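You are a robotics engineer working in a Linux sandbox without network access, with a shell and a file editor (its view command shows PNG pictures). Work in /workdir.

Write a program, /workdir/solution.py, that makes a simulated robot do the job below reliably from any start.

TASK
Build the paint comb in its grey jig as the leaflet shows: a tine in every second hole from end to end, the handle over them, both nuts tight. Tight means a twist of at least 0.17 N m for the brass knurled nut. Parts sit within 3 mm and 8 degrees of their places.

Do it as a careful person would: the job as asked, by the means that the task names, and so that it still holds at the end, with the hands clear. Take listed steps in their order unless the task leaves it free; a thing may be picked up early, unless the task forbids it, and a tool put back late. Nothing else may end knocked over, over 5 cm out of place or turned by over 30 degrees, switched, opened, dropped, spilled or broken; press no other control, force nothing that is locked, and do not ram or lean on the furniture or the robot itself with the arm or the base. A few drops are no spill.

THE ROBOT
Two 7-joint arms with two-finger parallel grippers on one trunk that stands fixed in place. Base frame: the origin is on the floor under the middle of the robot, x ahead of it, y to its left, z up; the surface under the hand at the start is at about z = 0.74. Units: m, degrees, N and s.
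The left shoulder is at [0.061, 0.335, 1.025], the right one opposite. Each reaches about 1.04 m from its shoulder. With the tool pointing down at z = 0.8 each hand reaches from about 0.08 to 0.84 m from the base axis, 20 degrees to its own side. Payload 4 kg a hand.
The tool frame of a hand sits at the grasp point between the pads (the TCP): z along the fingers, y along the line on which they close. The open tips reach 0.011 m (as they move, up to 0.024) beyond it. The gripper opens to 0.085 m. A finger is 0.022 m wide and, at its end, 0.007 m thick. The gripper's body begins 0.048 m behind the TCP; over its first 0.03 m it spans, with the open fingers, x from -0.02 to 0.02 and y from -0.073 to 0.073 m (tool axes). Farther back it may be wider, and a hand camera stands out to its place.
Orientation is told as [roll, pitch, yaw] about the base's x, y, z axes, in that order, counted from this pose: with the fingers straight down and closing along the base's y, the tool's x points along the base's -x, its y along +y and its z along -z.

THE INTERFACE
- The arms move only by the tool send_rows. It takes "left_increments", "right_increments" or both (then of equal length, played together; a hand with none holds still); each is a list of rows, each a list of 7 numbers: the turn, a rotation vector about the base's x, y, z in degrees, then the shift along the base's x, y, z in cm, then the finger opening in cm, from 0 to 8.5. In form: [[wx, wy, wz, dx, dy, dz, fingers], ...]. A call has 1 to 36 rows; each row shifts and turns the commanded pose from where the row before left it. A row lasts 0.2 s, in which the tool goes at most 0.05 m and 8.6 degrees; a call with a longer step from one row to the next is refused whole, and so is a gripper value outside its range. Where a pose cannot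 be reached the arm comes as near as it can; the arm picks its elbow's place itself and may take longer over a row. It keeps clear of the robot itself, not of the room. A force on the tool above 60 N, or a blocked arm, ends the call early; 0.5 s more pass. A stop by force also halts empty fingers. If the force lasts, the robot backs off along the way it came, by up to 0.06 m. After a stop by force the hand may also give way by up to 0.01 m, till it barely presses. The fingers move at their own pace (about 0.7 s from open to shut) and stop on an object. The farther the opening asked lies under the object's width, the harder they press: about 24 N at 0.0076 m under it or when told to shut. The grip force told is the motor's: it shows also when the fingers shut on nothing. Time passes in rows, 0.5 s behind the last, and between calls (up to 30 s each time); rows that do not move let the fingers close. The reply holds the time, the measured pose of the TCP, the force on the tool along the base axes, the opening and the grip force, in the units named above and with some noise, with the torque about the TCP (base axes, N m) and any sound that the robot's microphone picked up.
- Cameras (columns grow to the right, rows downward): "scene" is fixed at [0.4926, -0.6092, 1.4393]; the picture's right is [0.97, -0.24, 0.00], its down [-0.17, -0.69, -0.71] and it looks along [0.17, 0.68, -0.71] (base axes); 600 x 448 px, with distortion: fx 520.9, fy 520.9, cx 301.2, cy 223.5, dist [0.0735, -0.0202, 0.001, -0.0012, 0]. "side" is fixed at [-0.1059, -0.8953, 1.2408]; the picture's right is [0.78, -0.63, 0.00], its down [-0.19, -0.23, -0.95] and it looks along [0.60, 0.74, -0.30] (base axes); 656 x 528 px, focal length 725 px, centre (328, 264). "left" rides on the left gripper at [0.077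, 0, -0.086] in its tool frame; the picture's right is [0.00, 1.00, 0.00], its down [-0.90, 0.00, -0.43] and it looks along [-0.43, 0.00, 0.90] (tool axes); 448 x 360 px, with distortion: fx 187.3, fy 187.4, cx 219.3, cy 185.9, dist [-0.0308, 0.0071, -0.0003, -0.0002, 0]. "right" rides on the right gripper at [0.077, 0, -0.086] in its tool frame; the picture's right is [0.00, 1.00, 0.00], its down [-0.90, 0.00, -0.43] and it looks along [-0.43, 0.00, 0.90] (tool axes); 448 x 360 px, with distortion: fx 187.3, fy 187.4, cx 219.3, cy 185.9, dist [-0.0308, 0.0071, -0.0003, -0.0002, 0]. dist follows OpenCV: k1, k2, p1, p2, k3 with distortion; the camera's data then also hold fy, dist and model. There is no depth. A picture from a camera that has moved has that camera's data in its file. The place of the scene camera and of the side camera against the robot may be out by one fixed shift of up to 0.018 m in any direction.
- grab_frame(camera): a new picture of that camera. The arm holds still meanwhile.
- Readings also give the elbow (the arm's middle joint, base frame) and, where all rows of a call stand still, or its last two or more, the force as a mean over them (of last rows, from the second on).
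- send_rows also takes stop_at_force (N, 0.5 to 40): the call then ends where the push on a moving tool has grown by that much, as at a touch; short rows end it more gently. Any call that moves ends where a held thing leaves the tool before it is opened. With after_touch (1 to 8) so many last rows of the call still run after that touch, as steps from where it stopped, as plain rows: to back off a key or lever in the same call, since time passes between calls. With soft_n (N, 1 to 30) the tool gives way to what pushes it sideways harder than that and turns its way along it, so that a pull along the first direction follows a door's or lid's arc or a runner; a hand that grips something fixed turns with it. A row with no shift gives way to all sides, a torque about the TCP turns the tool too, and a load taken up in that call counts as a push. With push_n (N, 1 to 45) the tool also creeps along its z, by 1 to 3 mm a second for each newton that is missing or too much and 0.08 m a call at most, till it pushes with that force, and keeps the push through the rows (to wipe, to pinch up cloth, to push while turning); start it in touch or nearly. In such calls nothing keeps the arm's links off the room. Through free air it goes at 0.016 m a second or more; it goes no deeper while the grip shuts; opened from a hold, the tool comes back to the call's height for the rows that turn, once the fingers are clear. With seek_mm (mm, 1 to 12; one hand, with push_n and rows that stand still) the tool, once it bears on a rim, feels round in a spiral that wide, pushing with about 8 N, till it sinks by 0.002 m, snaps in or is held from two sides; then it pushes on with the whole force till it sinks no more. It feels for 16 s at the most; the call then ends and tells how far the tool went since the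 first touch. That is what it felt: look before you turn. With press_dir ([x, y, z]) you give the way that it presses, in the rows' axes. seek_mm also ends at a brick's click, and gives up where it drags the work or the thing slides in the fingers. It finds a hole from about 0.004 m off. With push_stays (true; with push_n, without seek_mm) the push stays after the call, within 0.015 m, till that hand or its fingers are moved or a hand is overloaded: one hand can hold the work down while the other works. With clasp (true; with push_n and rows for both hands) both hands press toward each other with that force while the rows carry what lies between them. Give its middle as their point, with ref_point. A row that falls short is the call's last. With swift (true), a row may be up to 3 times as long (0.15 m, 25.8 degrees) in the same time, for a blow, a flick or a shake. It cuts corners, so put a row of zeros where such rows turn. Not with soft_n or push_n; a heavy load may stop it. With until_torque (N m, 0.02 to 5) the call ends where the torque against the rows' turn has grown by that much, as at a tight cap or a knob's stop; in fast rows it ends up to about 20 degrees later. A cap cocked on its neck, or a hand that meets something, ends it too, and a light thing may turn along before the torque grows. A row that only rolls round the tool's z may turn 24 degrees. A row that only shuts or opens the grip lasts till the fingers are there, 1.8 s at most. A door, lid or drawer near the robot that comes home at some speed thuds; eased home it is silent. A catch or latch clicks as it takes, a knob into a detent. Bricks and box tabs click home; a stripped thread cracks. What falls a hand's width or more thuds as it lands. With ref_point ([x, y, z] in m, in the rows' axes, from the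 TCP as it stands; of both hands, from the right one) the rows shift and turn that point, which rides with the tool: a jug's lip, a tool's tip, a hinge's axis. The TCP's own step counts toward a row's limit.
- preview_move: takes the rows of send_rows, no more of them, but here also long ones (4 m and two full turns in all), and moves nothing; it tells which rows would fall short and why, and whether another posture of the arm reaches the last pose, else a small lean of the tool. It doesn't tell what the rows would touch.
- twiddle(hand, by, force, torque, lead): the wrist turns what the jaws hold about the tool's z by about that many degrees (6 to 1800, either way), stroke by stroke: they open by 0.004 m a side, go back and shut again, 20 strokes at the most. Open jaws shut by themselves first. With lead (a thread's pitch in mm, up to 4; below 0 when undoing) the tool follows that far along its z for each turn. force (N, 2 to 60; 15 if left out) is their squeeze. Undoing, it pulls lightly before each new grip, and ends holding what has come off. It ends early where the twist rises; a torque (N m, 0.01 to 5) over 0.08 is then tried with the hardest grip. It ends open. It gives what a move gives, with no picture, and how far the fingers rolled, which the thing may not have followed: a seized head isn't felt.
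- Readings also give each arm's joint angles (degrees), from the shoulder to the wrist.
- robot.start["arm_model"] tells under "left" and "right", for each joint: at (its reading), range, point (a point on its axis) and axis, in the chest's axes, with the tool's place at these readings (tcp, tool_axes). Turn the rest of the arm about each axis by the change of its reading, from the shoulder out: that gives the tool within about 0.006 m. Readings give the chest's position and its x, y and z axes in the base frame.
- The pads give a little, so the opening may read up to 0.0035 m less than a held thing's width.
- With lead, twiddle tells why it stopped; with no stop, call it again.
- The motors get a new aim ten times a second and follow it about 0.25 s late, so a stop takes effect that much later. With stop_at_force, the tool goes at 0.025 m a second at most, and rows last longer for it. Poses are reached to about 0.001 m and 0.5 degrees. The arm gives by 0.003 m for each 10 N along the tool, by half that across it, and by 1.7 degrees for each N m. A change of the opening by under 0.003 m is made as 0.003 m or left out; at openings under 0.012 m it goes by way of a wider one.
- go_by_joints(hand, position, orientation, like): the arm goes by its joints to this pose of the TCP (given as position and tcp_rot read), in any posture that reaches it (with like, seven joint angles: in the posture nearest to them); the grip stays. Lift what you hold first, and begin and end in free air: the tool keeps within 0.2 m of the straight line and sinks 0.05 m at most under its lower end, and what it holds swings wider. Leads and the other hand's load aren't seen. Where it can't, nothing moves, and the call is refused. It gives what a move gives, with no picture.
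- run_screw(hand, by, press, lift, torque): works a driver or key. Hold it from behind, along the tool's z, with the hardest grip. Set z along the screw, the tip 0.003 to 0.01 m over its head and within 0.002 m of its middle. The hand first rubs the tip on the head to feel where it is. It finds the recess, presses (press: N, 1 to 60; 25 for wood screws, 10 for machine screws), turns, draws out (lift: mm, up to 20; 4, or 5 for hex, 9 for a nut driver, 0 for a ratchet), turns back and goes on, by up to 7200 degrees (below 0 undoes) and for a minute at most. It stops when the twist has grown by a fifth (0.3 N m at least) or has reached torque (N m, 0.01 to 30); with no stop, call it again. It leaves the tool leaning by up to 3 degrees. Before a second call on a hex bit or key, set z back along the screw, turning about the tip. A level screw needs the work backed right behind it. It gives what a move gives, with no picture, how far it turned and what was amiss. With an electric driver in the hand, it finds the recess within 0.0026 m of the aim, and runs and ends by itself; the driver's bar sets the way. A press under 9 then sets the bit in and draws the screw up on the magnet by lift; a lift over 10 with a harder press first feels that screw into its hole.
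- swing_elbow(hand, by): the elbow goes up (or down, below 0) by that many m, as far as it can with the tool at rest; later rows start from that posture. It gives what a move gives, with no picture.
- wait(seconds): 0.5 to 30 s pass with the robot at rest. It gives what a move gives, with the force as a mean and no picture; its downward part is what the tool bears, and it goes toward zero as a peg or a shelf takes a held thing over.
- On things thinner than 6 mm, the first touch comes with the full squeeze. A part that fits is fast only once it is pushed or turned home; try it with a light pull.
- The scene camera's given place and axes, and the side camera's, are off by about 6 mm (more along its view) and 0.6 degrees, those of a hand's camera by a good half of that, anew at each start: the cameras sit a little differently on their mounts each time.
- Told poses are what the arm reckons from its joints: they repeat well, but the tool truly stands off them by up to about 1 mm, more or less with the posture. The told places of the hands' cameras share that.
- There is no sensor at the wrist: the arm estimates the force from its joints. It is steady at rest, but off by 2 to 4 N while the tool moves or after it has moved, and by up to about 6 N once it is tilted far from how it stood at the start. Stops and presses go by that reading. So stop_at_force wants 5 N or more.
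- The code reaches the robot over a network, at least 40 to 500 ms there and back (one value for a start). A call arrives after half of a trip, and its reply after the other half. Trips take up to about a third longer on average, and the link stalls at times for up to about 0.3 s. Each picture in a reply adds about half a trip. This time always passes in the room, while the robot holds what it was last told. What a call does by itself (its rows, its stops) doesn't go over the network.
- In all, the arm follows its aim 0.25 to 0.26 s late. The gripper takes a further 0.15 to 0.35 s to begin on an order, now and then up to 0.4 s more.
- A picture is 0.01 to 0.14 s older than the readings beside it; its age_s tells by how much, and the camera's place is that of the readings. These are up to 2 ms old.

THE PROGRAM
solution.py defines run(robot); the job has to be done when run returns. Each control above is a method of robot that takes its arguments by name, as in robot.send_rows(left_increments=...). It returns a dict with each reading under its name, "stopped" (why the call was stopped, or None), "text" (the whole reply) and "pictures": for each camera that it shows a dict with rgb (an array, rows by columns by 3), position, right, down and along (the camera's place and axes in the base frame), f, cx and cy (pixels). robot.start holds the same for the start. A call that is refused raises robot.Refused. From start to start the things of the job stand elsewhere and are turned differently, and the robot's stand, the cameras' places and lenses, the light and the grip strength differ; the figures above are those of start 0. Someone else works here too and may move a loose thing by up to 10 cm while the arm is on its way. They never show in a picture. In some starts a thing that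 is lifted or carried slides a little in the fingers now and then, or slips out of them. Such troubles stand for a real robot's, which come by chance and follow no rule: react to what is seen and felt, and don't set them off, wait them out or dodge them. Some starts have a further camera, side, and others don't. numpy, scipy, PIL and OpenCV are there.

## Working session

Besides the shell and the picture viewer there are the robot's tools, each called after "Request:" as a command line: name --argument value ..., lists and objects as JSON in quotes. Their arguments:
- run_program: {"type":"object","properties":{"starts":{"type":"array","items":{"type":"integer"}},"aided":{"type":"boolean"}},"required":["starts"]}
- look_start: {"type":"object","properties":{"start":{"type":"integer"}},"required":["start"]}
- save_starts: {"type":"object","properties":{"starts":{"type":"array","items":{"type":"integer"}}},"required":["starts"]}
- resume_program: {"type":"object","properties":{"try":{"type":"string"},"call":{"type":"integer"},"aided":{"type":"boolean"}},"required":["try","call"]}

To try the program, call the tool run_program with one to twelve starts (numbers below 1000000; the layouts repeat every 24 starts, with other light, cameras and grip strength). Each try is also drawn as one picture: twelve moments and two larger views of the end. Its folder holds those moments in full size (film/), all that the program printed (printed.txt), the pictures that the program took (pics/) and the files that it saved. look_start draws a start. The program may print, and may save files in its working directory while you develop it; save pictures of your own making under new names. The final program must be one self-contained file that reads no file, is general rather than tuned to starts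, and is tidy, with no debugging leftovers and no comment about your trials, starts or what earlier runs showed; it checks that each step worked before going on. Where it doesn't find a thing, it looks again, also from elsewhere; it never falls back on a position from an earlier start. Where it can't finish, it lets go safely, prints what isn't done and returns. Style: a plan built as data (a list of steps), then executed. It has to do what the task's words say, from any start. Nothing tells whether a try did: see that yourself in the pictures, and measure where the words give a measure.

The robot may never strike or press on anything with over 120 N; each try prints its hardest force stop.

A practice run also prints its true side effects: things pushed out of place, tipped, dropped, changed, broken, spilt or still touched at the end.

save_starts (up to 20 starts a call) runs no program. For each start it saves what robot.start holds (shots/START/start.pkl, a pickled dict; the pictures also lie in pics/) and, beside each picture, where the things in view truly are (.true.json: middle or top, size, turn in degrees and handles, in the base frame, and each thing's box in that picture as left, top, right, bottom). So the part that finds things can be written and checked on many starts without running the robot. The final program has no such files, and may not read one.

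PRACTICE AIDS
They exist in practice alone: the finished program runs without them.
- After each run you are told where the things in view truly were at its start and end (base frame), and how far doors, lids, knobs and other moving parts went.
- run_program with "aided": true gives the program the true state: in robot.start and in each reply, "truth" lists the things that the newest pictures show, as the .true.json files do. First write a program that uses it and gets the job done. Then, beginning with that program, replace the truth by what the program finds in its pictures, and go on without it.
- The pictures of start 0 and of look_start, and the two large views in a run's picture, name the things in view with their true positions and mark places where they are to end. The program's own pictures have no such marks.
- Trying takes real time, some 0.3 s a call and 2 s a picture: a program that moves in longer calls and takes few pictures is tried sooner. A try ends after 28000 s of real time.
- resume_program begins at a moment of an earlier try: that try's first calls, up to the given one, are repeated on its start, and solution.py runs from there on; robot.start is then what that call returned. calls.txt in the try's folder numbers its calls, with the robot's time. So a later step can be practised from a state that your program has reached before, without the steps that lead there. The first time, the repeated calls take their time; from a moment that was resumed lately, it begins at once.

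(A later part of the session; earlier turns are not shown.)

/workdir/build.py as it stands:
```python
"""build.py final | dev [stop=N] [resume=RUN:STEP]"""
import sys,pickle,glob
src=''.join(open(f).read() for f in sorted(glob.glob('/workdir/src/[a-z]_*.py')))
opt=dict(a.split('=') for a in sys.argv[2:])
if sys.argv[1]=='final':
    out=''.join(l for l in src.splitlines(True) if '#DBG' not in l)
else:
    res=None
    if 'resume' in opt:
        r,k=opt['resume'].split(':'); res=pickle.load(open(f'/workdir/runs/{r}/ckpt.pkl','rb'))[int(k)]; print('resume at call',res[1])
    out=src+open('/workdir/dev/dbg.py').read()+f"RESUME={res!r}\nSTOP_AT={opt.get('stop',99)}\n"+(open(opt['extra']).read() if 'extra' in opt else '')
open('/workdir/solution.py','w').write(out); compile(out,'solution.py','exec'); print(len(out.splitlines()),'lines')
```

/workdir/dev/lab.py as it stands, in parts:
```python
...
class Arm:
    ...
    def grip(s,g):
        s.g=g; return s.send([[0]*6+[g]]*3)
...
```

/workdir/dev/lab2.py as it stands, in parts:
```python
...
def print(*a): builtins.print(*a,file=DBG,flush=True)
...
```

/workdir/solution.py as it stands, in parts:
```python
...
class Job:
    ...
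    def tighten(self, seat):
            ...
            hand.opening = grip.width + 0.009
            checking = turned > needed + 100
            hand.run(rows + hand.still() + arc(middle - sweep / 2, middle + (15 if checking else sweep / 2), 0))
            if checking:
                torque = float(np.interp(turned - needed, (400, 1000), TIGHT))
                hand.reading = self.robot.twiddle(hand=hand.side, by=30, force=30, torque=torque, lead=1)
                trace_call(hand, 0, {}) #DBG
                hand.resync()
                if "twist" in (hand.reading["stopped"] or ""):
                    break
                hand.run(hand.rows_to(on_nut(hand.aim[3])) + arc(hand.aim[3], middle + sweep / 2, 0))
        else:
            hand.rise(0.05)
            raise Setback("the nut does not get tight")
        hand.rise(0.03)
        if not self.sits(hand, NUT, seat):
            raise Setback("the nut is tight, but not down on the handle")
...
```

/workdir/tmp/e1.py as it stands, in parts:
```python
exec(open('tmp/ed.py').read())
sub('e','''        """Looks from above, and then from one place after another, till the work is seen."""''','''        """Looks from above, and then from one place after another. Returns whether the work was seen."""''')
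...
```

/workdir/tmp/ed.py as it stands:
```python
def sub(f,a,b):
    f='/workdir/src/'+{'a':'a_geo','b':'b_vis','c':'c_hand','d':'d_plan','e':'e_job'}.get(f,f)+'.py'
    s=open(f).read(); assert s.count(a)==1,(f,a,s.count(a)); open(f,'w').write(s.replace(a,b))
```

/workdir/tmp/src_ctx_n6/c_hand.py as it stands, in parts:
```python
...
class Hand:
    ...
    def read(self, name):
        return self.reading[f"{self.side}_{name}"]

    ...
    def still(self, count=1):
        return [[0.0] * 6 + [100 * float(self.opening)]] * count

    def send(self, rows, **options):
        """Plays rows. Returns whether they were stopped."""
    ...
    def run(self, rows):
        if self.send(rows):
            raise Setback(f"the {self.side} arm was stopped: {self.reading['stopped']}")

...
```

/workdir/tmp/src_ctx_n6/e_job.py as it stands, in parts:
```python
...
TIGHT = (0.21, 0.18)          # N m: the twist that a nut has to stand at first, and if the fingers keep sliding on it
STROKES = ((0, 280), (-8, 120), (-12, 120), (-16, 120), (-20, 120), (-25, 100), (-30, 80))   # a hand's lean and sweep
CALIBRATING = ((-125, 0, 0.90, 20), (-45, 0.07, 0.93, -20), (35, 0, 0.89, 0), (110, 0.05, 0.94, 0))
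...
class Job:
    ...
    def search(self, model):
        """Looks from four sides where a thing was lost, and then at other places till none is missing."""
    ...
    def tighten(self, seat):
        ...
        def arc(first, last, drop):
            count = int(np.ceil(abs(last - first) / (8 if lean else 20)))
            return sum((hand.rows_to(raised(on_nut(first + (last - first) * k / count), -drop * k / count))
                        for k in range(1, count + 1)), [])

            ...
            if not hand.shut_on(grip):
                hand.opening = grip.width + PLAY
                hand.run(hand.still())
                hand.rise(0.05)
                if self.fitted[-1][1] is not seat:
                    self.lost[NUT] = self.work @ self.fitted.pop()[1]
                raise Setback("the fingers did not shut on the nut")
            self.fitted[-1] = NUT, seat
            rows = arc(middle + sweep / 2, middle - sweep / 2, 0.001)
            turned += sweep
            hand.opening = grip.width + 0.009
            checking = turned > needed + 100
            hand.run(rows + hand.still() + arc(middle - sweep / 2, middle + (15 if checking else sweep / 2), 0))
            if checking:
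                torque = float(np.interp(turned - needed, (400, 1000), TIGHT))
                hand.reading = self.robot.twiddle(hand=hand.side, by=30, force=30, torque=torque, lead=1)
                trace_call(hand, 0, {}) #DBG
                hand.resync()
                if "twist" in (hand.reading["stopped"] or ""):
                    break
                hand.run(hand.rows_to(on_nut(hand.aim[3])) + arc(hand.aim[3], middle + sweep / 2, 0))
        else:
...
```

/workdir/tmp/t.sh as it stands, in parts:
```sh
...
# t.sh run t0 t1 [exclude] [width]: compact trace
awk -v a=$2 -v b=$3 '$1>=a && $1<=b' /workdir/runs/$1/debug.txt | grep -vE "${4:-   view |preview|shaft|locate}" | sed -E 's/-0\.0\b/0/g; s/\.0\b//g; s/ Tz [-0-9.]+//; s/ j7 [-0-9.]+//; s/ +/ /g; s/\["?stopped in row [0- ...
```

View /workdir/tmp/a.png

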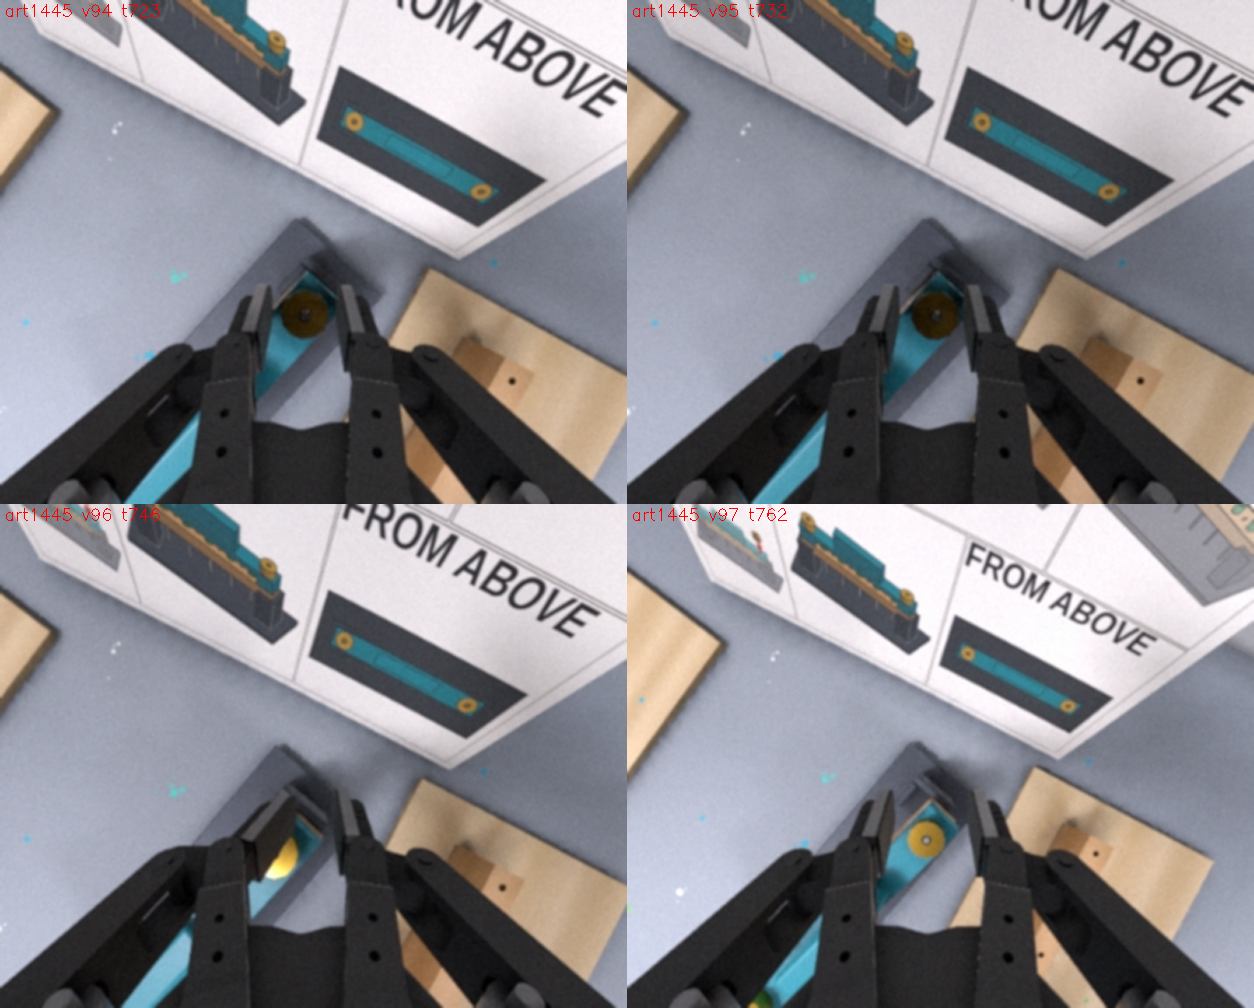

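```bash
cd /workdir; grep -l until_torque runs/*/solution.py | sed 's/\/solution.py//' | tr '\n' ' '; echo; grep -h -B8 -A12 until_torque $(grep -l until_torque runs/*/solution.py | tail -1) | cut -c1-160 | head -60; ls dev
```

```text
runs/008_start1 runs/010_start1 runs/011_start1 
def run(robot):
    lab=Lab(robot)
    try: exp(lab,lab.L,lab.R)
    finally: lab.save()
def exp(lab,L,R):
    L.g=3.3; L.yaw=0; G=2.2
    L.send([[0]*6+[3.3]]+[[0,0,24,0,0,0.025,3.3]]*13)
    for k in range(5):
        r=L.send([[0]*6+[G]]+[[0,0,-24,0,0,-0.0066,G]]*13+[[0]*6+[3.3]]+[[0,0,24,0,0,0,3.3]]*13,until_torque=0.35)
        if r['stopped']: break
        L.look('back')
    for k in range(3):
        L.send([[0]*6+[G]])
        for j in range(15):
            r=L.send([[0,0,-10,0,0,0,G]]*2+[[0]*6+[G]]*1)
            if L.ang[0]<20 or 'heard' in r['text']: break
        L.send([[0]*6+[3.3]]); L.look('open')
        if 'heard' in r['text'] or r['left_torque'][2]>0.25: break
        L.go(L.p,312)
cam0.py
cocklab.py
d1.py
d2.py
dbg.py
droplab.py
e2.py
e3.py
e4.py
e5.py
e6.py
e7.py
e8.py
e9.py
fliplab.py
knocklab.py
lab.py
lab2.py
lostlab.py
nutlab.py
nutlab2.py
tiplab.py
```

```bash
cd /workdir; cat > tmp/tightstat.py <<'EOF'
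import re,glob,sys
for r in sorted(glob.glob('runs/05[357]_*')):
    L=open(r+'/debug.txt').read().split('\n')
    out=[];cur=None
    for i,l in enumerate(L):
        m=re.search(r'screw (\w+) (\S+) (\S+)',l)
        if m: cur=dict(s=m.group(1)[0]+m.group(2),tw=[],g=0,turned=0,F=0);out.append(cur)
        if cur is None: continue
        if 'STEP' in l or 'SETBACK' in l: cur=None; continue
        m=re.search(r' nut (\d+) \(',l)
        if m: cur['turned']=int(m.group(1))
        m=re.search(r' w 0.02[2-5]\d* ([\d.]+)',l)
        if m and 'rolled' not in l: cur['g']=float(m.group(1))
        m=re.search(r'F \[(.*?)\]',l)
        if m: cur['F']=max(cur['F'],max(abs(float(x)) for x in m.group(1).split(',')))
        m=re.search(r'fingers rolled: (\S+?)\'?,',l)
        if m: cur['tw'].append((cur['turned'],m.group(1)))
    print(r[5:],' | '.join(f"{c['s']} g{c['g']:.0f} F{c['F']:.0f} {c['tw']}".replace("'",'') for c in out[:3]))
EOF
python tmp/tightstat.py; grep -h "rolled" runs/057_start1444/debug.txt | cut -c1-420
```

```text
053_start1200 l0 g31 F2 [(2240, 17.0)] | r0 g28 F3 [(2240, 19.0)]
053_start1201 l0 g19 F2 [(2240, 17.0)] | l0 g19 F2 [(2240, 18.0)]
053_start1202 l0 g27 F4 [(2240, 17.0)] | l0 g30 F4 [(2240, 1.0)]
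053_start1203 l0 g26 F3 [(2240, 1.0)] | l-8 g26 F3 [(2160, 2.0)]
053_start1204 l0 g26 F2 [(2240, 17.0)] | l-16 g24 F2 [(2160, 1.0)]
053_start1205 l0 g30 F3 [(2240, 1.0)] | l-25 g29 F4 [(2200, 2.0)]
053_start1206 l0 g18 F2 [(2240, 30.0), (2520, 30.0), (2800, 30.0), (3080, 2.0)] | l0 g19 F2 [(2240, 30.0), (2520, 2.0)]
053_start1207 l0 g26 F3 [(2240, 1.0)] | l-16 g28 F4 [(2160, 0.0)]
053_start1208 l0 g25 F4 [(2240, 2.0)] | l-8 g25 F3 [(2160, 1.0)]
053_start1209 l0 g21 F3 [(2240, 2.0)] | l0 g20 F3 [(2240, 18.0)]
053_start1228 l0 g28 F3 [(2240, 2.0)] | l-16 g27 F3 [(2160, 2.0)]
053_start1252 l0 g33 F3 [(2240, 2.0)] | l-16 g31 F4 [(2160, 2.0)]
055_start1210 r0 g24 F3 [(2240, 2.0)] | l-25 g21 F3 [(2200, 1.0)]
055_start1211 l0 g25 F2 [(2240, 18.0)] | r0 g26 F5 [(2240, 19.0)]
055_start1212 l0 g34 F3 [(2240, 2.0)] | r0 g34 F2 [(2240, 2.0)]
055_start1213 l0 g35 F2 [(2240, 1.0)] | r0 g33 F2 [(2240, 0.0)]
055_start1214 l0 g26 F2 [(2240, 1.0)] | l0 g26 F2 [(2240, 2.0)]
055_start1215 l0 g19 F2 [(2240, 30.0), (2520, 30.0), (2800, 19.0)] | l0 g18 F2 [(2240, 17.0)]
055_start1216 l0 g26 F1 [(2240, 19.0)] | r0 g26 F4 [(2240, 2.0)]
055_start1217 l0 g18 F4 [(2240, 30.0), (2520, 2.0)] | l0 g18 F2 [(2240, 17.0)]
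055_start1218 l0 g37 F4 [(2240, 1.0)] | r0 g40 F2 [(2240, 1.0)]
055_start1219 l0 g21 F3 [(2240, 30.0), (2520, 30.0), (2800, 2.0)] | l0 g20 F3 [(2240, 12.0)]
055_start1220 
055_start1221 l0 g20 F4 [(2240, 30.0), (2520, 11.0)] | r0 g20 F3 [(2240, 2.0)]
057_start1222 l0 g20 F2 [(2240, 18.0)] | l-12 g19 F2 [(2160, 2.0)]
057_start1223 l0 g19 F2 [(2240, 18.0)] | l-8 g18 F3 [(2160, 18.0)]
057_start1440 l0 g34 F4 [(2240, 2.0)] | r0 g33 F4 [(2240, 1.0)]
057_start1441 l0 g26 F2 [(2240, 2.0)] | l0 g26 F3 [(2240, 2.0)]
057_start1442 l0 g30 F2 [(2240, 1.0)] | l0 g29 F3 [(2240, 2.0)]
057_start1443 l0 g41 F3 [(2240, 1.0)] | l-8 g40 F4 [(2160, 1.0)]
057_start1444 l0 g36 F3 [(2240, 2.0)] | l-16 g34 F4 [(2160, 1.0)]
057_start1445 l0 g42 F3 [(2240, 2.0)] | l-25 g39 F22 [(2200, 0.0)] | l-25 g0 F3 []
057_start1446 l0 g20 F3 [(2240, 1.0)] | l0 g22 F2 [(2240, 18.0)]
057_start1447 l0 g33 F3 [(2240, 1.0)] | l-16 g36 F4 [(2160, 2.0)]
057_start1448 l0 g25 F2 [(2240, 1.0)] | l-8 g24 F3 [(2160, 2.0)]
057_start1449 l0 g30 F2 [(2240, 1.0)] | l0 g30 F2 [(2240, 1.0)]
 555.4 #280    l 0 (728.1 193.1 853.2|177.2 -0.0 0.2) e[0.1 0.1 0.2 -5.8 -0.0 0.2] F [-0.25, 1.49, 2.27] Tz 0.06 w 0.0372 0.0 j7 7.2   [fingers rolled: 2.0, strokes: 2, stopped: the twist at the wrist rose to the torque asked for]
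 828.8 #395    l 0 (724.4 5.2 855.6|165.3 -16.3 -1.0) e[-0.6 0.2 0.6 -3.2 -0.3 -1.0] F [2.7, 0.78, -0.04] Tz -0.11 w 0.0372 0.0 j7 8.3   [fingers rolled: 1.0, strokes: 2, stopped: the twist at the wrist rose to the torque asked for]
```

```bash
cd /workdir; cat > tmp/e2.py <<'EOF'
exec(open('tmp/ed.py').read())
sub('e','''            rows = arc(middle + sweep / 2, middle - sweep / 2, 0.001)
            turned += sweep
            hand.opening = grip.width + 0.009
            checking = turned > needed + 100
            hand.run(rows + hand.still() + arc(middle - sweep / 2, middle + (15 if checking else sweep / 2), 0))
''','''            stalled = hand.send(arc(middle + sweep / 2, middle - sweep / 2, 0.001), until_torque=STALL)
            turned += middle + sweep / 2 - hand.aim[3]
            hand.opening = grip.width + 0.009
            checking = turned > needed + (-200 if stalled else 100)
            hand.run(hand.still() + arc(hand.aim[3], middle + (15 if checking else sweep / 2), 0))
''')
sub('e','''STROKES = (''','''STALL = 0.25                  # N m: the twist at which a stroke ends
STROKES = (''')
sub('e','''            count = int(np.ceil(abs(last - first) / (8 if lean else 20)))''','''            count = int(abs(last - first) / (8.01 if lean else 20.01)) + 1''')
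EOF
python tmp/e2.py; python build.py dev resume=057_start1445:13
```

```text
resume at call 260
1923 lines
```

Request:
resume_program --try "057_start1445" --call 260

```text
start 1445: the program ran to its end; ended at 848 s after 164 calls; force stops 0; side effects: none; picture: runs/058_start1445/film.png
truly, at the start (base frame, m): grey comb jig middle [0.668, 0.065, 0.77], turned 166.0 degrees; drilled comb bar middle [0.632, 0.348, 0.772], turned 172.0 degrees; green-headed tine middle [0.578, -0.105, 0.78], turned -90.0 degrees; green-headed tine middle [0.628, -0.105, 0.78], turned -90.0 degrees; green-headed tine middle [0.678, -0.105, 0.78], turned -90.0 degrees; green-headed tine middle [0.728, -0.105, 0.78], turned -90.0 degrees; green-headed tine middle [0.778, -0.105, 0.78], turned -90.0 degrees; teal comb handle middle [0.664, 0.543, 0.771], turned 177.0 degrees; brass knurled nut middle [0.628, -0.195, 0.754], turned -90.0 degrees; brass knurled nut middle [0.742, -0.064, 0.754], turned -54.0 degrees; comb bar board middle [0.662, 0.449, 0.744], turned -100.0 degrees; comb tine board middle [0.678, -0.15, 0.769], turned -90.0 degrees
truly, at the end (base frame, m): grey comb jig middle [0.668, 0.065, 0.77], turned 166.0 degrees; drilled comb bar middle [0.668, 0.065, 0.815], turned 166.0 degrees; green-headed tine middle [0.6, 0.081, 0.789], turned -119.0 degrees; green-headed tine middle [0.634, 0.073, 0.789], turned -90.0 degrees; green-headed tine middle [0.668, 0.065, 0.789], turned 151.0 degrees; green-headed tine middle [0.701, 0.056, 0.789], turned -74.0 degrees; green-headed tine middle [0.736, 0.048, 0.789], turned -93.0 degrees; teal comb handle middle [0.669, 0.064, 0.83], turned 166.0 degrees; brass knurled nut middle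 [0.759, 0.042, 0.832], turned -115.0 degrees; brass knurled nut middle [0.577, 0.087, 0.832], turned -33.0 degrees; comb bar board middle [0.662, 0.449, 0.744], turned -100.0 degrees
The comb is built.
```

```bash
cd /workdir; grep -E " nut [0-9]|stopped|SETBACK" runs/058_start1445/debug.txt | sed -E 's/ +/ /g; s/e\[[^]]*\]//; s/j7 [-0-9.]+//' | cut -c1-230
```

```text
 514.1 #264 nut 0 (1.4 0.8 6.0|0.0 0.0 0.0) 0.89
 522.4 #267 l 13 (757.3 47.4 855.5|112.9 -25.2 -0.2)  F [-1.0, -1.2, 2.0] Tz -0.01 w 0.0244 39.3  [stopped in row 13 (left hand): the torque grew by the amount asked; the commanded pose is now the measured one]
 526.2 #269 nut 94.29317462886343 (-0.5 1.0 5.7|0.0 0.0 0.0) 0.86
 536.7 #274 nut 194.08634925772685 (0.1 -0.1 5.5|0.0 0.0 0.0) 0.93
 548.9 #279 nut 293.8795238865903 (0.1 0.1 5.2|0.0 0.0 0.0) 0.88
 560.6 #284 nut 393.6726985154537 (-0.1 0.0 4.9|0.0 0.0 0.0) 0.86
 568.1 #287 l 13 (758.5 47.4 854.9|107.9 -25.6 0.0)  F [-4.5, -3.0, 0.5] Tz 0.23 w 0.024 37.5  [stopped in row 13 (left hand): the torque grew by the amount asked; the commanded pose is now the measured one]
 572.9 #289 nut 492.96587314431713 (0.6 -0.1 4.6|0.0 0.0 0.0) 0.83
 584.1 #294 nut 592.7590477731806 (-0.3 0.0 4.4|0.0 0.0 0.0) 0.85
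 588.8 #297 l 13 (755.8 43.9 856.1|-176.0 -25.3 -0.1)  F [0.1, -1.1, 1.4] Tz -0.06 w 0.0248 39.8  [stopped in row 4 (left hand): the torque grew by the amount asked; the commanded pose is now the measured one]
 590.8 #299 nut 616.052222402044 (-0.0 0.1 4.3|0.0 0.0 0.0) 0.89
 601.9 #304 nut 715.8453970309074 (-0.2 -0.6 4.0|0.0 0.0 0.0) 0.83
 609.2 #307 l 13 (757.5 47.0 856.0|107.6 -24.9 -0.1)  F [-0.2, -2.1, 2.3] Tz 0.16 w 0.0248 38.2  [stopped in row 13 (left hand): the torque grew by the amount asked; the commanded pose is now the measured one]
 613.2 #309 nut 815.6385716597708 (-0.2 0.2 3.7|0.0 0.0 0.0) 0.81
 621.4 #314 l 13 (756.2 43.8 856.0|179.3 -25.1 -0.2)  F [-1.9, -1.2, 2.1] Tz -0.03 w 0.0244 38.1  [stopped in row 5 (left hand): the torque grew by the amount asked; the commanded pose is now the measured one]
 623.6 #316 nut 843.4317462886343 (1.3 0.1 3.7|0.0 0.0 0.0) 0.91
 628.9 #319 l 13 (755.9 43.9 856.1|179.8 -25.4 -0.1)  F [0.2, -0.2, 2.3] Tz -0.04 w 0.024 38.8  [stopped in row 5 (left hand): the torque grew by the amount asked; the commanded pose is now the measured one]
 631.2 #321 nut 870.7249209174977 (-0.8 0.0 3.6|0.0 0.0 0.0) 0.87
 638.1 #324 l 13 (756.1 45.6 855.9|128.2 -25.1 -0.2)  F [0.0, -1.3, 1.3] Tz 0.04 w 0.0244 39.0  [stopped in row 12 (left hand): the torque grew by the amount asked; the commanded pose is now the measured one]
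 641.5 #326 nut 950.0180955463611 (-0.1 0.2 3.4|0.0 0.0 0.0) 0.87
 648.6 #330 l 13 (755.8 45.1 855.8|156.5 -25.4 -0.3)  F [-0.2, -1.2, 2.1] Tz 0.04 w 0.0248 41.3  [stopped in row 8 (left hand): the torque grew by the amount asked; the commanded pose is now the measured one]
 651.5 #332 nut 1000.8112701752245 (-0.2 -0.0 3.2|0.0 0.0 0.0) 0.85
 661.8 #337 nut 1100.604444804088 (-0.2 0.3 2.9|0.0 0.0 0.0) 0.87
 668.1 #340 l 13 (756.0 46.3 856.1|142.1 -25.1 0.0)  F [0.2, -1.9, 3.4] Tz 0.01 w 0.0248 40.4  [stopped in row 9 (left hand): the torque grew by the amount asked; the commanded pose is now the measured one]
 671.2 #342 nut 1165.8976194329514 (0.2 0.2 2.8|0.0 0.0 0.0) 0.89
 683.5 #347 nut 1265.6907940618148 (-0.1 -0.0 2.5|0.0 0.0 0.0) 0.68
 698.0 #354 nut 1365.4839686906782 (-0.1 -0.1 2.2|0.0 0.0 0.0) 0.83
 703.0 #357 l 13 (755.5 44.6 855.9|174.5 -25.4 -0.1)  F [-0.3, -2.0, 2.3] Tz 0.01 w 0.0248 41.3  [stopped in row 5 (left hand): the torque grew by the amount asked; the commanded pose is now the measured one]
 705.5 #359 nut 1398.2771433195417 (-0.1 -0.1 2.1|0.0 0.0 0.0) 0.76
 711.4 #362 l 13 (756.3 45.2 855.5|149.8 -24.9 -0.1)  F [0.3, 0.1, 1.2] Tz -0.1 w 0.0248 39.9  [stopped in row 8 (left hand): the torque grew by the amount asked; the commanded pose is now the measured one]
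 714.4 #364 nut 1455.570317948405 (0.1 0.1 2.0|0.0 0.0 0.0) 0.7
 720.7 #367 l 13 (757.0 46.8 855.3|125.3 -25.4 -0.1)  F [-1.0, -1.1, 2.1] Tz -0.1 w 0.0248 38.9  [stopped in row 12 (left hand): the torque grew by the amount asked; the commanded pose is now the measured one]
 724.8 #369 nut 1537.3634925772685 (-0.0 0.0 1.7|0.0 0.0 0.0) 0.85
 730.6 #372 l 13 (756.0 44.7 855.9|166.4 -25.1 -0.3)  F [-0.4, -0.6, 1.0] Tz 0.09 w 0.0244 37.9  [stopped in row 6 (left hand): the torque grew by the amount asked; the commanded pose is now the measured one]
 733.3 #374 nut 1578.156667206132 (0.5 -0.1 1.6|0.0 0.0 0.0) 0.79
 745.2 #379 nut 1677.9498418349954 (-0.2 0.1 1.3|0.0 0.0 0.0) 0.71
 750.1 #382 l 13 (756.3 44.1 855.6|175.2 -25.3 0.3)  F [-0.9, 0.4, 1.8] Tz -0.01 w 0.0244 37.2  [stopped in row 5 (left hand): the torque grew by the amount asked; the commanded pose is now the measured one]
 752.5 #384 nut 1710.2430164638588 (0.6 -0.3 1.2|0.0 0.0 0.0) 0.73
 763.0 #389 nut 1810.0361910927222 (-0.1 -0.2 1.0|0.0 0.0 0.0) 0.78
 773.6 #394 nut 1909.8293657215856 (-0.5 -0.1 0.7|0.0 0.0 0.0) 0.64
 778.9 #397 l 13 (756.3 44.4 855.8|168.3 -24.9 -0.4)  F [2.2, -1.6, 2.5] Tz 0.01 w 0.0248 40.2  [stopped in row 6 (left hand): the torque grew by the amount asked; the commanded pose is now the measured one]
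 781.4 #399 nut 1948.622540350449 (0.5 0.2 0.6|0.0 0.0 0.0) 0.96
 787.2 #402 l 13 (756.4 45.6 855.2|152.9 -25.0 0.0)  F [-0.1, 0.4, 3.4] Tz -0.01 w 0.0244 37.1  [stopped in row 8 (left hand): the torque grew by the amount asked; the commanded pose is now the measured one]
 798.9 #406 nut 2002.9157149793125 (0.3 -0.5 0.4|0.0 0.0 0.0) 0.7
 810.5 #411 nut 2102.708889608176 (0.6 -0.0 0.2|0.0 0.0 0.0) 0.73
 815.9 #414 l 13 (757.6 43.7 855.3|172.2 -25.3 0.0)  F [1.0, 2.7, 1.9] Tz -0.34 w 0.024 37.4  [stopped in row 6 (left hand): the torque grew by the amount asked; the commanded pose is now the measured one]
 830.1 #416 l 0 (756.0 42.4 856.1|169.4 -24.7 -2.0)  F [0.22, 2.24, 1.84] Tz -0.16 w 0.0364 0.0  [fingers rolled: 2.0, strokes: 2, stopped: the twist at the wrist rose to the torque asked for]
```

```bash
cd /workdir; python build.py dev resume=057_start1445:13; python - <<'EOF'
s=open('/workdir/solution.py').read()
s=s.replace("checking = turned > needed + (-200 if stalled else 100)","checking = True")
s=s.replace('''if "twist" in (hand.reading["stopped"] or ""):''','''if "twist" in (hand.reading["stopped"] or "") and turned > 2300 or turned > 2500:''')
s=s.replace("STALL = 0.25","STALL = 0.35")
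open('/workdir/solution.py','w').write(s)
EOF
```

```text
resume at call 260
1923 lines
```

Request:
resume_program --try "057_start1445" --call 260

```text
start 1445: the program ran to its end; ended at 1571 s after 368 calls; force stops 0; side effects: none; picture: runs/059_start1445/film.png
truly, at the start (base frame, m): grey comb jig middle [0.668, 0.065, 0.77], turned 166.0 degrees; drilled comb bar middle [0.632, 0.348, 0.772], turned 172.0 degrees; green-headed tine middle [0.578, -0.105, 0.78], turned -90.0 degrees; green-headed tine middle [0.628, -0.105, 0.78], turned -90.0 degrees; green-headed tine middle [0.678, -0.105, 0.78], turned -90.0 degrees; green-headed tine middle [0.728, -0.105, 0.78], turned -90.0 degrees; green-headed tine middle [0.778, -0.105, 0.78], turned -90.0 degrees; teal comb handle middle [0.664, 0.543, 0.771], turned 177.0 degrees; brass knurled nut middle [0.628, -0.195, 0.754], turned -90.0 degrees; brass knurled nut middle [0.742, -0.064, 0.754], turned -54.0 degrees; comb bar board middle [0.662, 0.449, 0.744], turned -100.0 degrees; comb tine board middle [0.678, -0.15, 0.769], turned -90.0 degrees
truly, at the end (base frame, m): grey comb jig middle [0.668, 0.065, 0.77], turned 166.0 degrees; drilled comb bar middle [0.667, 0.065, 0.815], turned 166.0 degrees; green-headed tine middle [0.6, 0.081, 0.789], turned -83.0 degrees; green-headed tine middle [0.633, 0.073, 0.789], turned -51.0 degrees; green-headed tine middle [0.668, 0.065, 0.789], turned 130.0 degrees; green-headed tine middle [0.701, 0.056, 0.789], turned 0.0 degrees; green-headed tine middle [0.735, 0.048, 0.789], turned -128.0 degrees; teal comb handle middle [0.668, 0.064, 0.83], turned 166.0 degrees; brass knurled nut middle [0.759, 0.043, 0.832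], turned -121.0 degrees; brass knurled nut middle [0.576, 0.087, 0.832], turned -33.0 degrees; comb bar board middle [0.662, 0.449, 0.744], turned -100.0 degrees
The comb is built.
```

```bash
cd /workdir; grep -E " nut [0-9]|stopped|rolled|SETBACK" runs/059_start1445/debug.txt | sed -E 's/ +/ /g; s/e\[[^]]*\]//; s/j7 [-0-9.]+//; s/\([0-9.]+ [0-9.]+ [0-9.]+\|/(/; s/nut ([0-9]+)\.[0-9]+/nut \1/; s/\(left hand\).*//; s/the twist at the wrist rose.*/TWIST/' | cut -c1-170
```

```text
 514.1 #264 nut 0 (0.0 0.0 0.0) 0.85
 530.9 #269 l 0 (139.7 -21.5 -13.2)  F [-0.93, -0.42, 0.58] Tz -0.15 w 0.0364 0.0  [fingers rolled: 30.0, strokes: 1]
 533.8 #271 nut 99 (-0.2 -0.4 5.7|0.0 0.0 0.0) 0.85
 541.5 #275 l 13 (145.7 -25.2 -0.4)  F [0.4, -0.8, 1.4] Tz 0.01 w 0.0244 40.0  [stopped in row 9 
 550.5 #277 l 0 (139.7 -21.6 -13.2)  F [-0.36, -0.49, 1.59] Tz -0.06 w 0.036 0.1  [fingers rolled: 30.0, strokes: 1]
 553.6 #279 nut 161 (-0.5 -0.5 5.6|0.0 0.0 0.0) 0.85
 569.8 #284 l 0 (140.4 -21.5 -13.3)  F [-1.78, -1.69, 0.88] Tz -0.06 w 0.0376 0.1  [fingers rolled: 30.0, strokes: 1]
 572.7 #286 nut 261 (0.0 0.0 0.0) 0.82
 591.4 #292 l 0 (140.0 -21.8 -12.9)  F [-0.69, -0.52, 0.69] Tz 0.09 w 0.0376 0.4  [fingers rolled: 30.0, strokes: 1]
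 594.4 #294 nut 361 (-0.3 -1.0 5.0|0.0 0.0 0.0) 0.81
 601.4 #297 l 13 (121.6 -24.7 -0.1)  F [-0.5, 0.8, 2.2] Tz 0.01 w 0.0248 39.6  [stopped in row 13 
 610.8 #299 l 0 (139.9 -21.5 -13.3)  F [0.41, -1.75, 1.95] Tz 0.03 w 0.0364 0.2  [fingers rolled: 30.0, strokes: 1]
 614.0 #301 nut 446 (0.0 -0.2 4.8|0.0 0.0 0.0) 0.84
 621.3 #305 l 13 (156.0 -25.2 0.1)  F [-1.0, -1.3, 3.2] Tz -0.03 w 0.0244 39.7  [stopped in row 8 
 629.8 #307 l 0 (140.0 -21.5 -13.0)  F [0.19, 0.0, 1.99] Tz -0.03 w 0.0376 0.0  [fingers rolled: 30.0, strokes: 1]
 632.7 #309 nut 498 (0.0 0.0 0.0) 0.93
 638.8 #312 l 13 (147.4 -25.3 -0.1)  F [-0.7, -0.8, 3.4] Tz 0.19 w 0.0248 38.6  [stopped in row 9 
 647.4 #314 l 0 (140.0 -21.2 -13.2)  F [0.14, 0.82, 2.17] Tz -0.07 w 0.0376 0.1  [fingers rolled: 30.0, strokes: 1]
 650.3 #316 nut 558 (0.0 0.0 0.0) 0.88
 668.4 #321 l 0 (140.1 -21.4 -13.3)  F [0.15, -1.2, 2.52] Tz 0.01 w 0.0372 0.0  [fingers rolled: 30.0, strokes: 1]
 671.3 #323 nut 657 (-0.1 0.2 4.2|0.0 0.0 0.0) 0.93
 687.9 #328 l 0 (140.3 -21.5 -12.9)  F [0.9, -0.61, 1.51] Tz 0.06 w 0.0372 0.0  [fingers rolled: 30.0, strokes: 1]
 691.0 #330 nut 757 (-0.0 1.4 3.9|0.0 0.0 0.0) 0.75
 699.5 #334 l 13 (164.2 -25.0 -0.2)  F [0.5, 0.7, 2.6] Tz -0.23 w 0.0244 39.5  [stopped in row 7 
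 707.5 #336 l 0 (139.9 -21.3 -13.5)  F [0.62, -0.47, 0.92] Tz 0.04 w 0.0376 0.1  [fingers rolled: 30.0, strokes: 1]
 711.2 #338 nut 800 (-0.3 -1.2 3.8|0.0 0.0 0.0) 0.81
 717.6 #341 l 13 (156.9 -25.1 0.0)  F [-0.1, 0.1, 1.4] Tz -0.01 w 0.0248 40.1  [stopped in row 7 
 726.0 #343 l 0 (140.2 -21.6 -13.0)  F [0.72, 1.0, 3.52] Tz -0.13 w 0.0364 0.0  [fingers rolled: 30.0, strokes: 1]
 728.9 #345 nut 851 (0.0 0.0 0.0) 0.9
 746.8 #350 l 0 (140.1 -21.5 -13.4)  F [-0.58, 0.08, 1.93] Tz -0.01 w 0.0368 0.0  [fingers rolled: 30.0, strokes: 1]
 749.8 #352 nut 951 (-0.0 -0.5 3.4|0.0 0.0 0.0) 0.67
 765.8 #357 l 0 (140.1 -21.7 -13.0)  F [-0.81, 0.11, 0.1] Tz -0.09 w 0.0376 0.0  [fingers rolled: 30.0, strokes: 1]
 768.9 #359 nut 1050 (0.1 -0.2 3.1|0.0 0.0 0.0) 0.71
 774.9 #362 l 13 (156.8 -25.1 -0.1)  F [0.5, -1.1, 2.6] Tz -0.02 w 0.0248 39.8  [stopped in row 8 
 783.1 #364 l 0 (140.2 -21.6 -13.2)  F [0.58, -0.65, 1.1] Tz -0.07 w 0.0376 0.0  [fingers rolled: 30.0, strokes: 1]
 786.2 #366 nut 1101 (0.0 0.0 0.0) 0.63
 803.2 #371 l 0 (140.1 -21.3 -13.3)  F [-0.14, -1.45, 2.42] Tz -0.08 w 0.0364 0.0  [fingers rolled: 30.0, strokes: 1]
 806.3 #373 nut 1200 (0.0 0.0 0.0) 0.84
 824.0 #378 l 0 (139.9 -21.4 -12.8)  F [-0.61, -1.04, 2.27] Tz -0.02 w 0.0372 0.1  [fingers rolled: 30.0, strokes: 1]
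 827.2 #380 nut 1300 (-0.5 -0.3 2.4|0.0 0.0 0.0) 0.6
 845.7 #386 l 0 (140.2 -21.3 -13.0)  F [-0.86, 0.56, 1.13] Tz -0.15 w 0.0376 0.1  [fingers rolled: 30.0, strokes: 1]
 848.7 #388 nut 1400 (0.3 -0.4 2.1|0.0 0.0 0.0) 0.74
 864.9 #393 l 0 (140.2 -21.2 -13.2)  F [1.71, 0.24, 0.74] Tz 0.03 w 0.0376 0.1  [fingers rolled: 30.0, strokes: 1]
 867.9 #395 nut 1500 (-0.3 0.4 1.8|0.0 0.0 0.0) 0.82
 885.6 #401 l 0 (139.8 -21.6 -13.5)  F [-0.31, 0.05, 1.83] Tz 0.02 w 0.0376 0.1  [fingers rolled: 30.0, strokes: 1]
 888.5 #403 nut 1600 (0.0 0.0 0.0) 0.65
 895.8 #406 l 13 (108.2 -25.3 0.4)  F [-2.1, -0.7, 1.8] Tz 0.24 w 0.0244 38.0  [stopped in row 13 
 911.4 #408 l 0 (169.0 -25.0 -1.8)  F [-0.46, -0.16, 1.5] Tz -0.14 w 0.0372 0.1  [fingers rolled: 2.0, strokes: 2, stopped: TWIST
 913.5 #410 nut 1699 (0.6 -0.1 1.3|0.0 0.0 0.0) 0.69
 918.2 #413 l 13 (-161.6 -25.2 0.3)  F [-0.1, -0.2, 3.0] Tz -0.16 w 0.024 39.2  [stopped in row 3 
 932.4 #415 l 0 (167.4 -25.0 -2.1)  F [-1.08, -0.71, 1.82] Tz 0.14 w 0.0372 0.0  [fingers rolled: 2.0, strokes: 2, stopped: TWIST
 934.4 #417 nut 1708 (-0.4 -0.3 1.3|0.0 0.0 0.0) 0.61
 940.1 #420 l 13 (161.4 -25.6 -0.2)  F [1.6, -0.8, 2.1] Tz 0.0 w 0.0244 39.8  [stopped in row 8 
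 954.2 #422 l 0 (164.4 -24.7 -3.1)  F [0.36, -0.07, 3.0] Tz -0.06 w 0.0372 0.1  [fingers rolled: 2.0, strokes: 2, stopped: TWIST
 956.4 #424 nut 1753 (-0.1 0.4 1.1|0.0 0.0 0.0) 0.78
 962.2 #428 l 13 (-170.7 -25.6 0.0)  F [4.4, -0.9, 1.3] Tz -0.04 w 0.0244 39.0  [stopped in row 4 
 977.0 #430 l 0 (164.7 -24.9 -2.7)  F [0.33, 0.95, 0.88] Tz 0.01 w 0.0372 0.0  [fingers rolled: 2.0, strokes: 2, stopped: TWIST
 979.2 #432 nut 1771 (-0.3 -0.9 1.1|0.0 0.0 0.0) 0.91
 984.1 #435 l 13 (-170.2 -25.5 0.1)  F [2.3, 1.5, 2.0] Tz -0.21 w 0.0244 40.1  [stopped in row 4 
 999.1 #437 l 0 (164.2 -24.7 -3.5)  F [-0.37, 1.17, 2.56] Tz -0.17 w 0.0372 0.0  [fingers rolled: 2.0, strokes: 2, stopped: TWIST
1001.3 #439 nut 1789 (0.2 -0.2 1.0|0.0 0.0 0.0) 0.69
1007.5 #442 l 13 (158.5 -26.1 -0.7)  F [4.2, -1.3, 0.2] Tz -0.16 w 0.0244 37.9  [stopped in row 8 
1022.5 #444 l 0 (164.1 -24.6 -3.3)  F [-0.69, 0.23, 2.07] Tz -0.14 w 0.0372 0.1  [fingers rolled: 2.0, strokes: 2, stopped: TWIST
1024.7 #446 nut 1837 (-0.3 0.7 0.9|0.0 0.0 0.0) 0.73
1029.6 #449 l 13 (-168.2 -25.2 0.3)  F [0.7, -0.5, 2.1] Tz -0.12 w 0.0244 39.7  [stopped in row 3 
1044.0 #451 l 0 (163.5 -25.4 -4.1)  F [1.12, 1.88, 1.79] Tz -0.15 w 0.0372 0.1  [fingers rolled: 2.0, strokes: 2, stopped: TWIST
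1046.2 #453 nut 1853 (0.1 -0.7 0.9|0.0 0.0 0.0) 0.66
1052.5 #457 l 13 (-167.8 -25.0 0.3)  F [2.1, 0.4, 3.1] Tz -0.2 w 0.0244 39.5  [stopped in row 3 
1066.9 #459 l 0 (164.7 -24.6 -3.2)  F [-0.76, 1.39, 2.17] Tz -0.03 w 0.0372 0.1  [fingers rolled: 2.0, strokes: 2, stopped: TWIST
1069.1 #461 nut 1868 (0.0 0.0 0.0) 0.65
1073.5 #464 l 13 (-167.2 -25.4 0.0)  F [2.0, 0.4, 1.3] Tz 0.0 w 0.0244 39.6  [stopped in row 3 
1088.4 #466 l 0 (164.4 -24.7 -3.0)  F [0.53, 0.85, 1.43] Tz -0.06 w 0.0372 0.0  [fingers rolled: 2.0, strokes: 2, stopped: TWIST
1090.6 #468 nut 1882 (0.0 0.0 0.0) 0.82
1095.4 #471 l 13 (-166.6 -25.9 0.0)  F [1.7, 1.1, 2.1] Tz -0.23 w 0.0244 39.7  [stopped in row 3 
1110.3 #473 l 0 (163.6 -24.5 -3.7)  F [1.55, 0.75, 2.37] Tz -0.1 w 0.0372 0.0  [fingers rolled: 2.0, strokes: 2, stopped: TWIST
1112.5 #475 nut 1896 (-0.1 -0.9 0.7|0.0 0.0 0.0) 0.65
1117.1 #478 l 13 (-170.2 -25.5 0.2)  F [3.4, -0.5, 1.0] Tz -0.04 w 0.0244 39.6  [stopped in row 4 
1131.5 #480 l 0 (163.7 -24.8 -3.8)  F [1.19, -0.21, 0.97] Tz 0.0 w 0.0372 0.1  [fingers rolled: 2.0, strokes: 2, stopped: TWIST
1133.9 #482 nut 1913 (-0.3 -0.7 0.7|0.0 0.0 0.0) 0.65
1139.6 #486 l 13 (-166.3 -25.1 0.5)  F [1.0, 1.1, 2.3] Tz -0.18 w 0.0244 39.4  [stopped in row 3 
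1154.7 #488 l 0 (164.3 -24.9 -3.8)  F [0.25, 1.33, 2.21] Tz -0.01 w 0.0372 0.2  [fingers rolled: 2.0, strokes: 2, stopped: TWIST
1156.9 #490 nut 1927 (-0.0 0.5 0.6|0.0 0.0 0.0) 0.69
1161.6 #493 l 13 (-167.5 -24.9 0.3)  F [0.5, 2.0, 1.3] Tz -0.25 w 0.0244 39.7  [stopped in row 3 
1176.7 #495 l 0 (164.7 -25.0 -3.1)  F [0.52, -0.23, 1.54] Tz -0.01 w 0.0372 0.0  [fingers rolled: 2.0, strokes: 2, stopped: TWIST
1178.8 #497 nut 1942 (-0.1 0.3 0.6|0.0 0.0 0.0) 0.69
1183.4 #500 l 13 (-169.5 -25.2 0.2)  F [-2.1, 0.8, 2.4] Tz -0.03 w 0.0244 40.1  [stopped in row 4 
1198.7 #502 l 0 (164.0 -25.0 -2.7)  F [-0.1, -0.48, 1.32] Tz 0.06 w 0.0372 0.1  [fingers rolled: 2.0, strokes: 2, stopped: TWIST
1201.6 #504 nut 1959 (0.0 0.0 0.0) 0.76
1207.0 #507 l 13 (-167.8 -25.4 -0.1)  F [3.1, 1.3, 2.5] Tz -0.25 w 0.0244 39.7  [stopped in row 4 
1221.7 #509 l 0 (163.7 -24.6 -4.0)  F [2.38, 0.4, 1.65] Tz -0.11 w 0.0372 0.1  [fingers rolled: 2.0, strokes: 2, stopped: TWIST
1223.9 #511 nut 1974 (0.0 -0.9 0.5|0.0 0.0 0.0) 0.72
1228.8 #514 l 13 (-179.8 -25.9 0.1)  F [3.0, 1.0, 0.7] Tz -0.21 w 0.0248 40.5  [stopped in row 5 
1243.2 #516 l 0 (163.7 -24.6 -3.8)  F [1.63, 1.98, 0.81] Tz -0.13 w 0.0372 0.1  [fingers rolled: 2.0, strokes: 2, stopped: TWIST
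1245.4 #518 nut 2001 (-0.3 -0.1 0.4|0.0 0.0 0.0) 0.79
1251.1 #521 l 13 (160.0 -25.7 -0.1)  F [1.2, -0.4, 0.0] Tz -0.04 w 0.0244 39.3  [stopped in row 7 
1265.1 #523 l 0 (163.2 -25.0 -3.8)  F [-0.87, 0.09, 1.48] Tz -0.05 w 0.0372 0.0  [fingers rolled: 2.0, strokes: 2, stopped: TWIST
1267.2 #525 nut 2049 (0.0 0.0 0.0) 0.77
1271.8 #528 l 13 (-166.7 -25.4 0.3)  F [0.4, 0.4, 1.8] Tz -0.26 w 0.0244 39.5  [stopped in row 3 
1286.8 #530 l 0 (163.9 -24.8 -3.3)  F [-0.15, 0.98, 0.35] Tz -0.02 w 0.0372 0.0  [fingers rolled: 1.0, strokes: 2, stopped: TWIST
1289.1 #532 nut 2062 (0.0 0.0 0.0) 0.72
1293.7 #535 l 13 (-167.1 -25.1 0.3)  F [-1.5, -0.5, 1.4] Tz -0.23 w 0.0244 39.9  [stopped in row 3 
1308.2 #537 l 0 (163.8 -25.3 -3.4)  F [-1.11, 0.67, 3.27] Tz 0.05 w 0.0372 0.2  [fingers rolled: 2.0, strokes: 2, stopped: TWIST
1310.3 #539 nut 2077 (-0.4 -0.2 0.2|0.0 0.0 0.0) 0.72
1317.4 #544 l 13 (-165.9 -24.9 -0.2)  F [0.6, 1.5, 2.4] Tz -0.19 w 0.024 39.3  [stopped in row 3 
1332.6 #546 l 0 (164.2 -24.7 -3.7)  F [1.48, -0.89, 3.46] Tz -0.1 w 0.0372 0.1  [fingers rolled: 2.0, strokes: 2, stopped: TWIST
1334.8 #548 nut 2090 (0.0 -0.4 0.2|0.0 0.0 0.0) 0.8
1341.1 #551 l 13 (159.1 -25.1 -0.2)  F [0.4, 1.4, 2.2] Tz -0.14 w 0.0244 41.0  [stopped in row 8 
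1355.1 #553 l 0 (164.1 -25.0 -3.8)  F [1.46, 0.33, 2.55] Tz -0.11 w 0.0372 0.0  [fingers rolled: 2.0, strokes: 2, stopped: TWIST
1357.3 #555 nut 2138 (0.0 0.0 0.0) 0.85
1363.2 #559 l 13 (-170.9 -25.4 0.2)  F [3.6, -0.4, 3.2] Tz -0.01 w 0.0244 39.8  [stopped in row 4 
1377.4 #561 l 0 (163.0 -24.7 -3.6)  F [-0.72, 0.7, 2.46] Tz -0.16 w 0.0372 0.1  [fingers rolled: 2.0, strokes: 2, stopped: TWIST
1379.6 #563 nut 2157 (0.1 -0.3 0.0|0.0 0.0 0.0) 0.67
1384.2 #566 l 13 (-165.8 -25.3 0.1)  F [1.0, 0.6, 1.6] Tz -0.19 w 0.024 39.1  [stopped in row 3 
1398.8 #568 l 0 (163.4 -24.4 -3.6)  F [0.47, 1.12, 1.11] Tz -0.07 w 0.0372 0.2  [fingers rolled: 2.0, strokes: 2, stopped: TWIST
1401.1 #570 nut 2170 (-0.5 -0.2 0.0|0.0 0.0 0.0) 0.66
1405.7 #573 l 13 (-168.8 -25.2 0.2)  F [-0.6, 1.0, 1.3] Tz -0.01 w 0.0244 39.7  [stopped in row 4 
1420.1 #575 l 0 (163.5 -25.3 -3.6)  F [-0.57, 2.75, 3.54] Tz -0.16 w 0.0372 0.1  [fingers rolled: 2.0, strokes: 2, stopped: TWIST
1422.3 #577 nut 2186 (0.1 -0.1 0.0|0.0 0.0 0.0) 0.82
1427.0 #580 l 13 (-169.7 -25.1 0.0)  F [-0.2, 2.6, 2.6] Tz -0.12 w 0.0244 39.5  [stopped in row 3 
1441.7 #582 l 0 (163.8 -24.9 -3.1)  F [0.83, 1.43, 0.42] Tz -0.02 w 0.0372 0.0  [fingers rolled: 2.0, strokes: 2, stopped: TWIST
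1443.8 #584 nut 2203 (0.0 0.0 0.0) 0.73
1449.8 #587 l 13 (162.1 -24.9 -0.3)  F [-0.1, 0.7, 3.7] Tz 0.06 w 0.0244 39.2  [stopped in row 8 
1463.7 #589 l 0 (164.2 -25.3 -3.3)  F [-0.34, 0.07, 2.42] Tz 0.08 w 0.0372 0.0  [fingers rolled: 2.0, strokes: 2, stopped: TWIST
1465.8 #591 nut 2248 (-1.1 -0.3 0.0|0.0 0.0 0.0) 0.59
1473.0 #596 l 13 (-168.5 -25.0 0.5)  F [0.1, 2.7, 1.6] Tz -0.17 w 0.0244 40.1  [stopped in row 4 
1487.1 #598 l 0 (163.8 -25.0 -3.9)  F [1.04, 0.61, 0.06] Tz -0.1 w 0.0372 0.0  [fingers rolled: 2.0, strokes: 2, stopped: TWIST
1489.6 #600 nut 2264 (-0.1 0.9 0.0|0.0 0.0 0.0) 0.65
1494.1 #603 l 13 (-169.2 -25.5 0.5)  F [1.5, 0.5, 0.7] Tz -0.05 w 0.0244 40.1  [stopped in row 4 
1508.8 #605 l 0 (163.6 -24.6 -3.2)  F [-0.11, 1.29, 0.77] Tz -0.1 w 0.0372 0.0  [fingers rolled: 2.0, strokes: 2, stopped: TWIST
1511.2 #607 nut 2280 (-0.0 -0.3 0.0|0.0 0.0 0.0) 0.7
1515.9 #610 l 13 (-167.3 -25.6 -0.1)  F [-1.5, 0.9, 1.5] Tz 0.02 w 0.0244 39.2  [stopped in row 4 
1530.5 #612 l 0 (163.1 -24.8 -4.4)  F [0.26, -0.39, 2.03] Tz -0.1 w 0.0372 0.2  [fingers rolled: 2.0, strokes: 2, stopped: TWIST
1532.7 #614 nut 2295 (0.0 0.0 0.0) 0.79
1538.5 #618 l 13 (-169.2 -25.1 0.4)  F [1.0, 1.2, 0.8] Tz 0.01 w 0.0244 39.7  [stopped in row 4 
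1552.7 #620 l 0 (163.5 -25.2 -4.1)  F [-0.7, 0.24, 1.71] Tz 0.04 w 0.0372 0.1  [fingers rolled: 2.0, strokes: 2, stopped: TWIST
```

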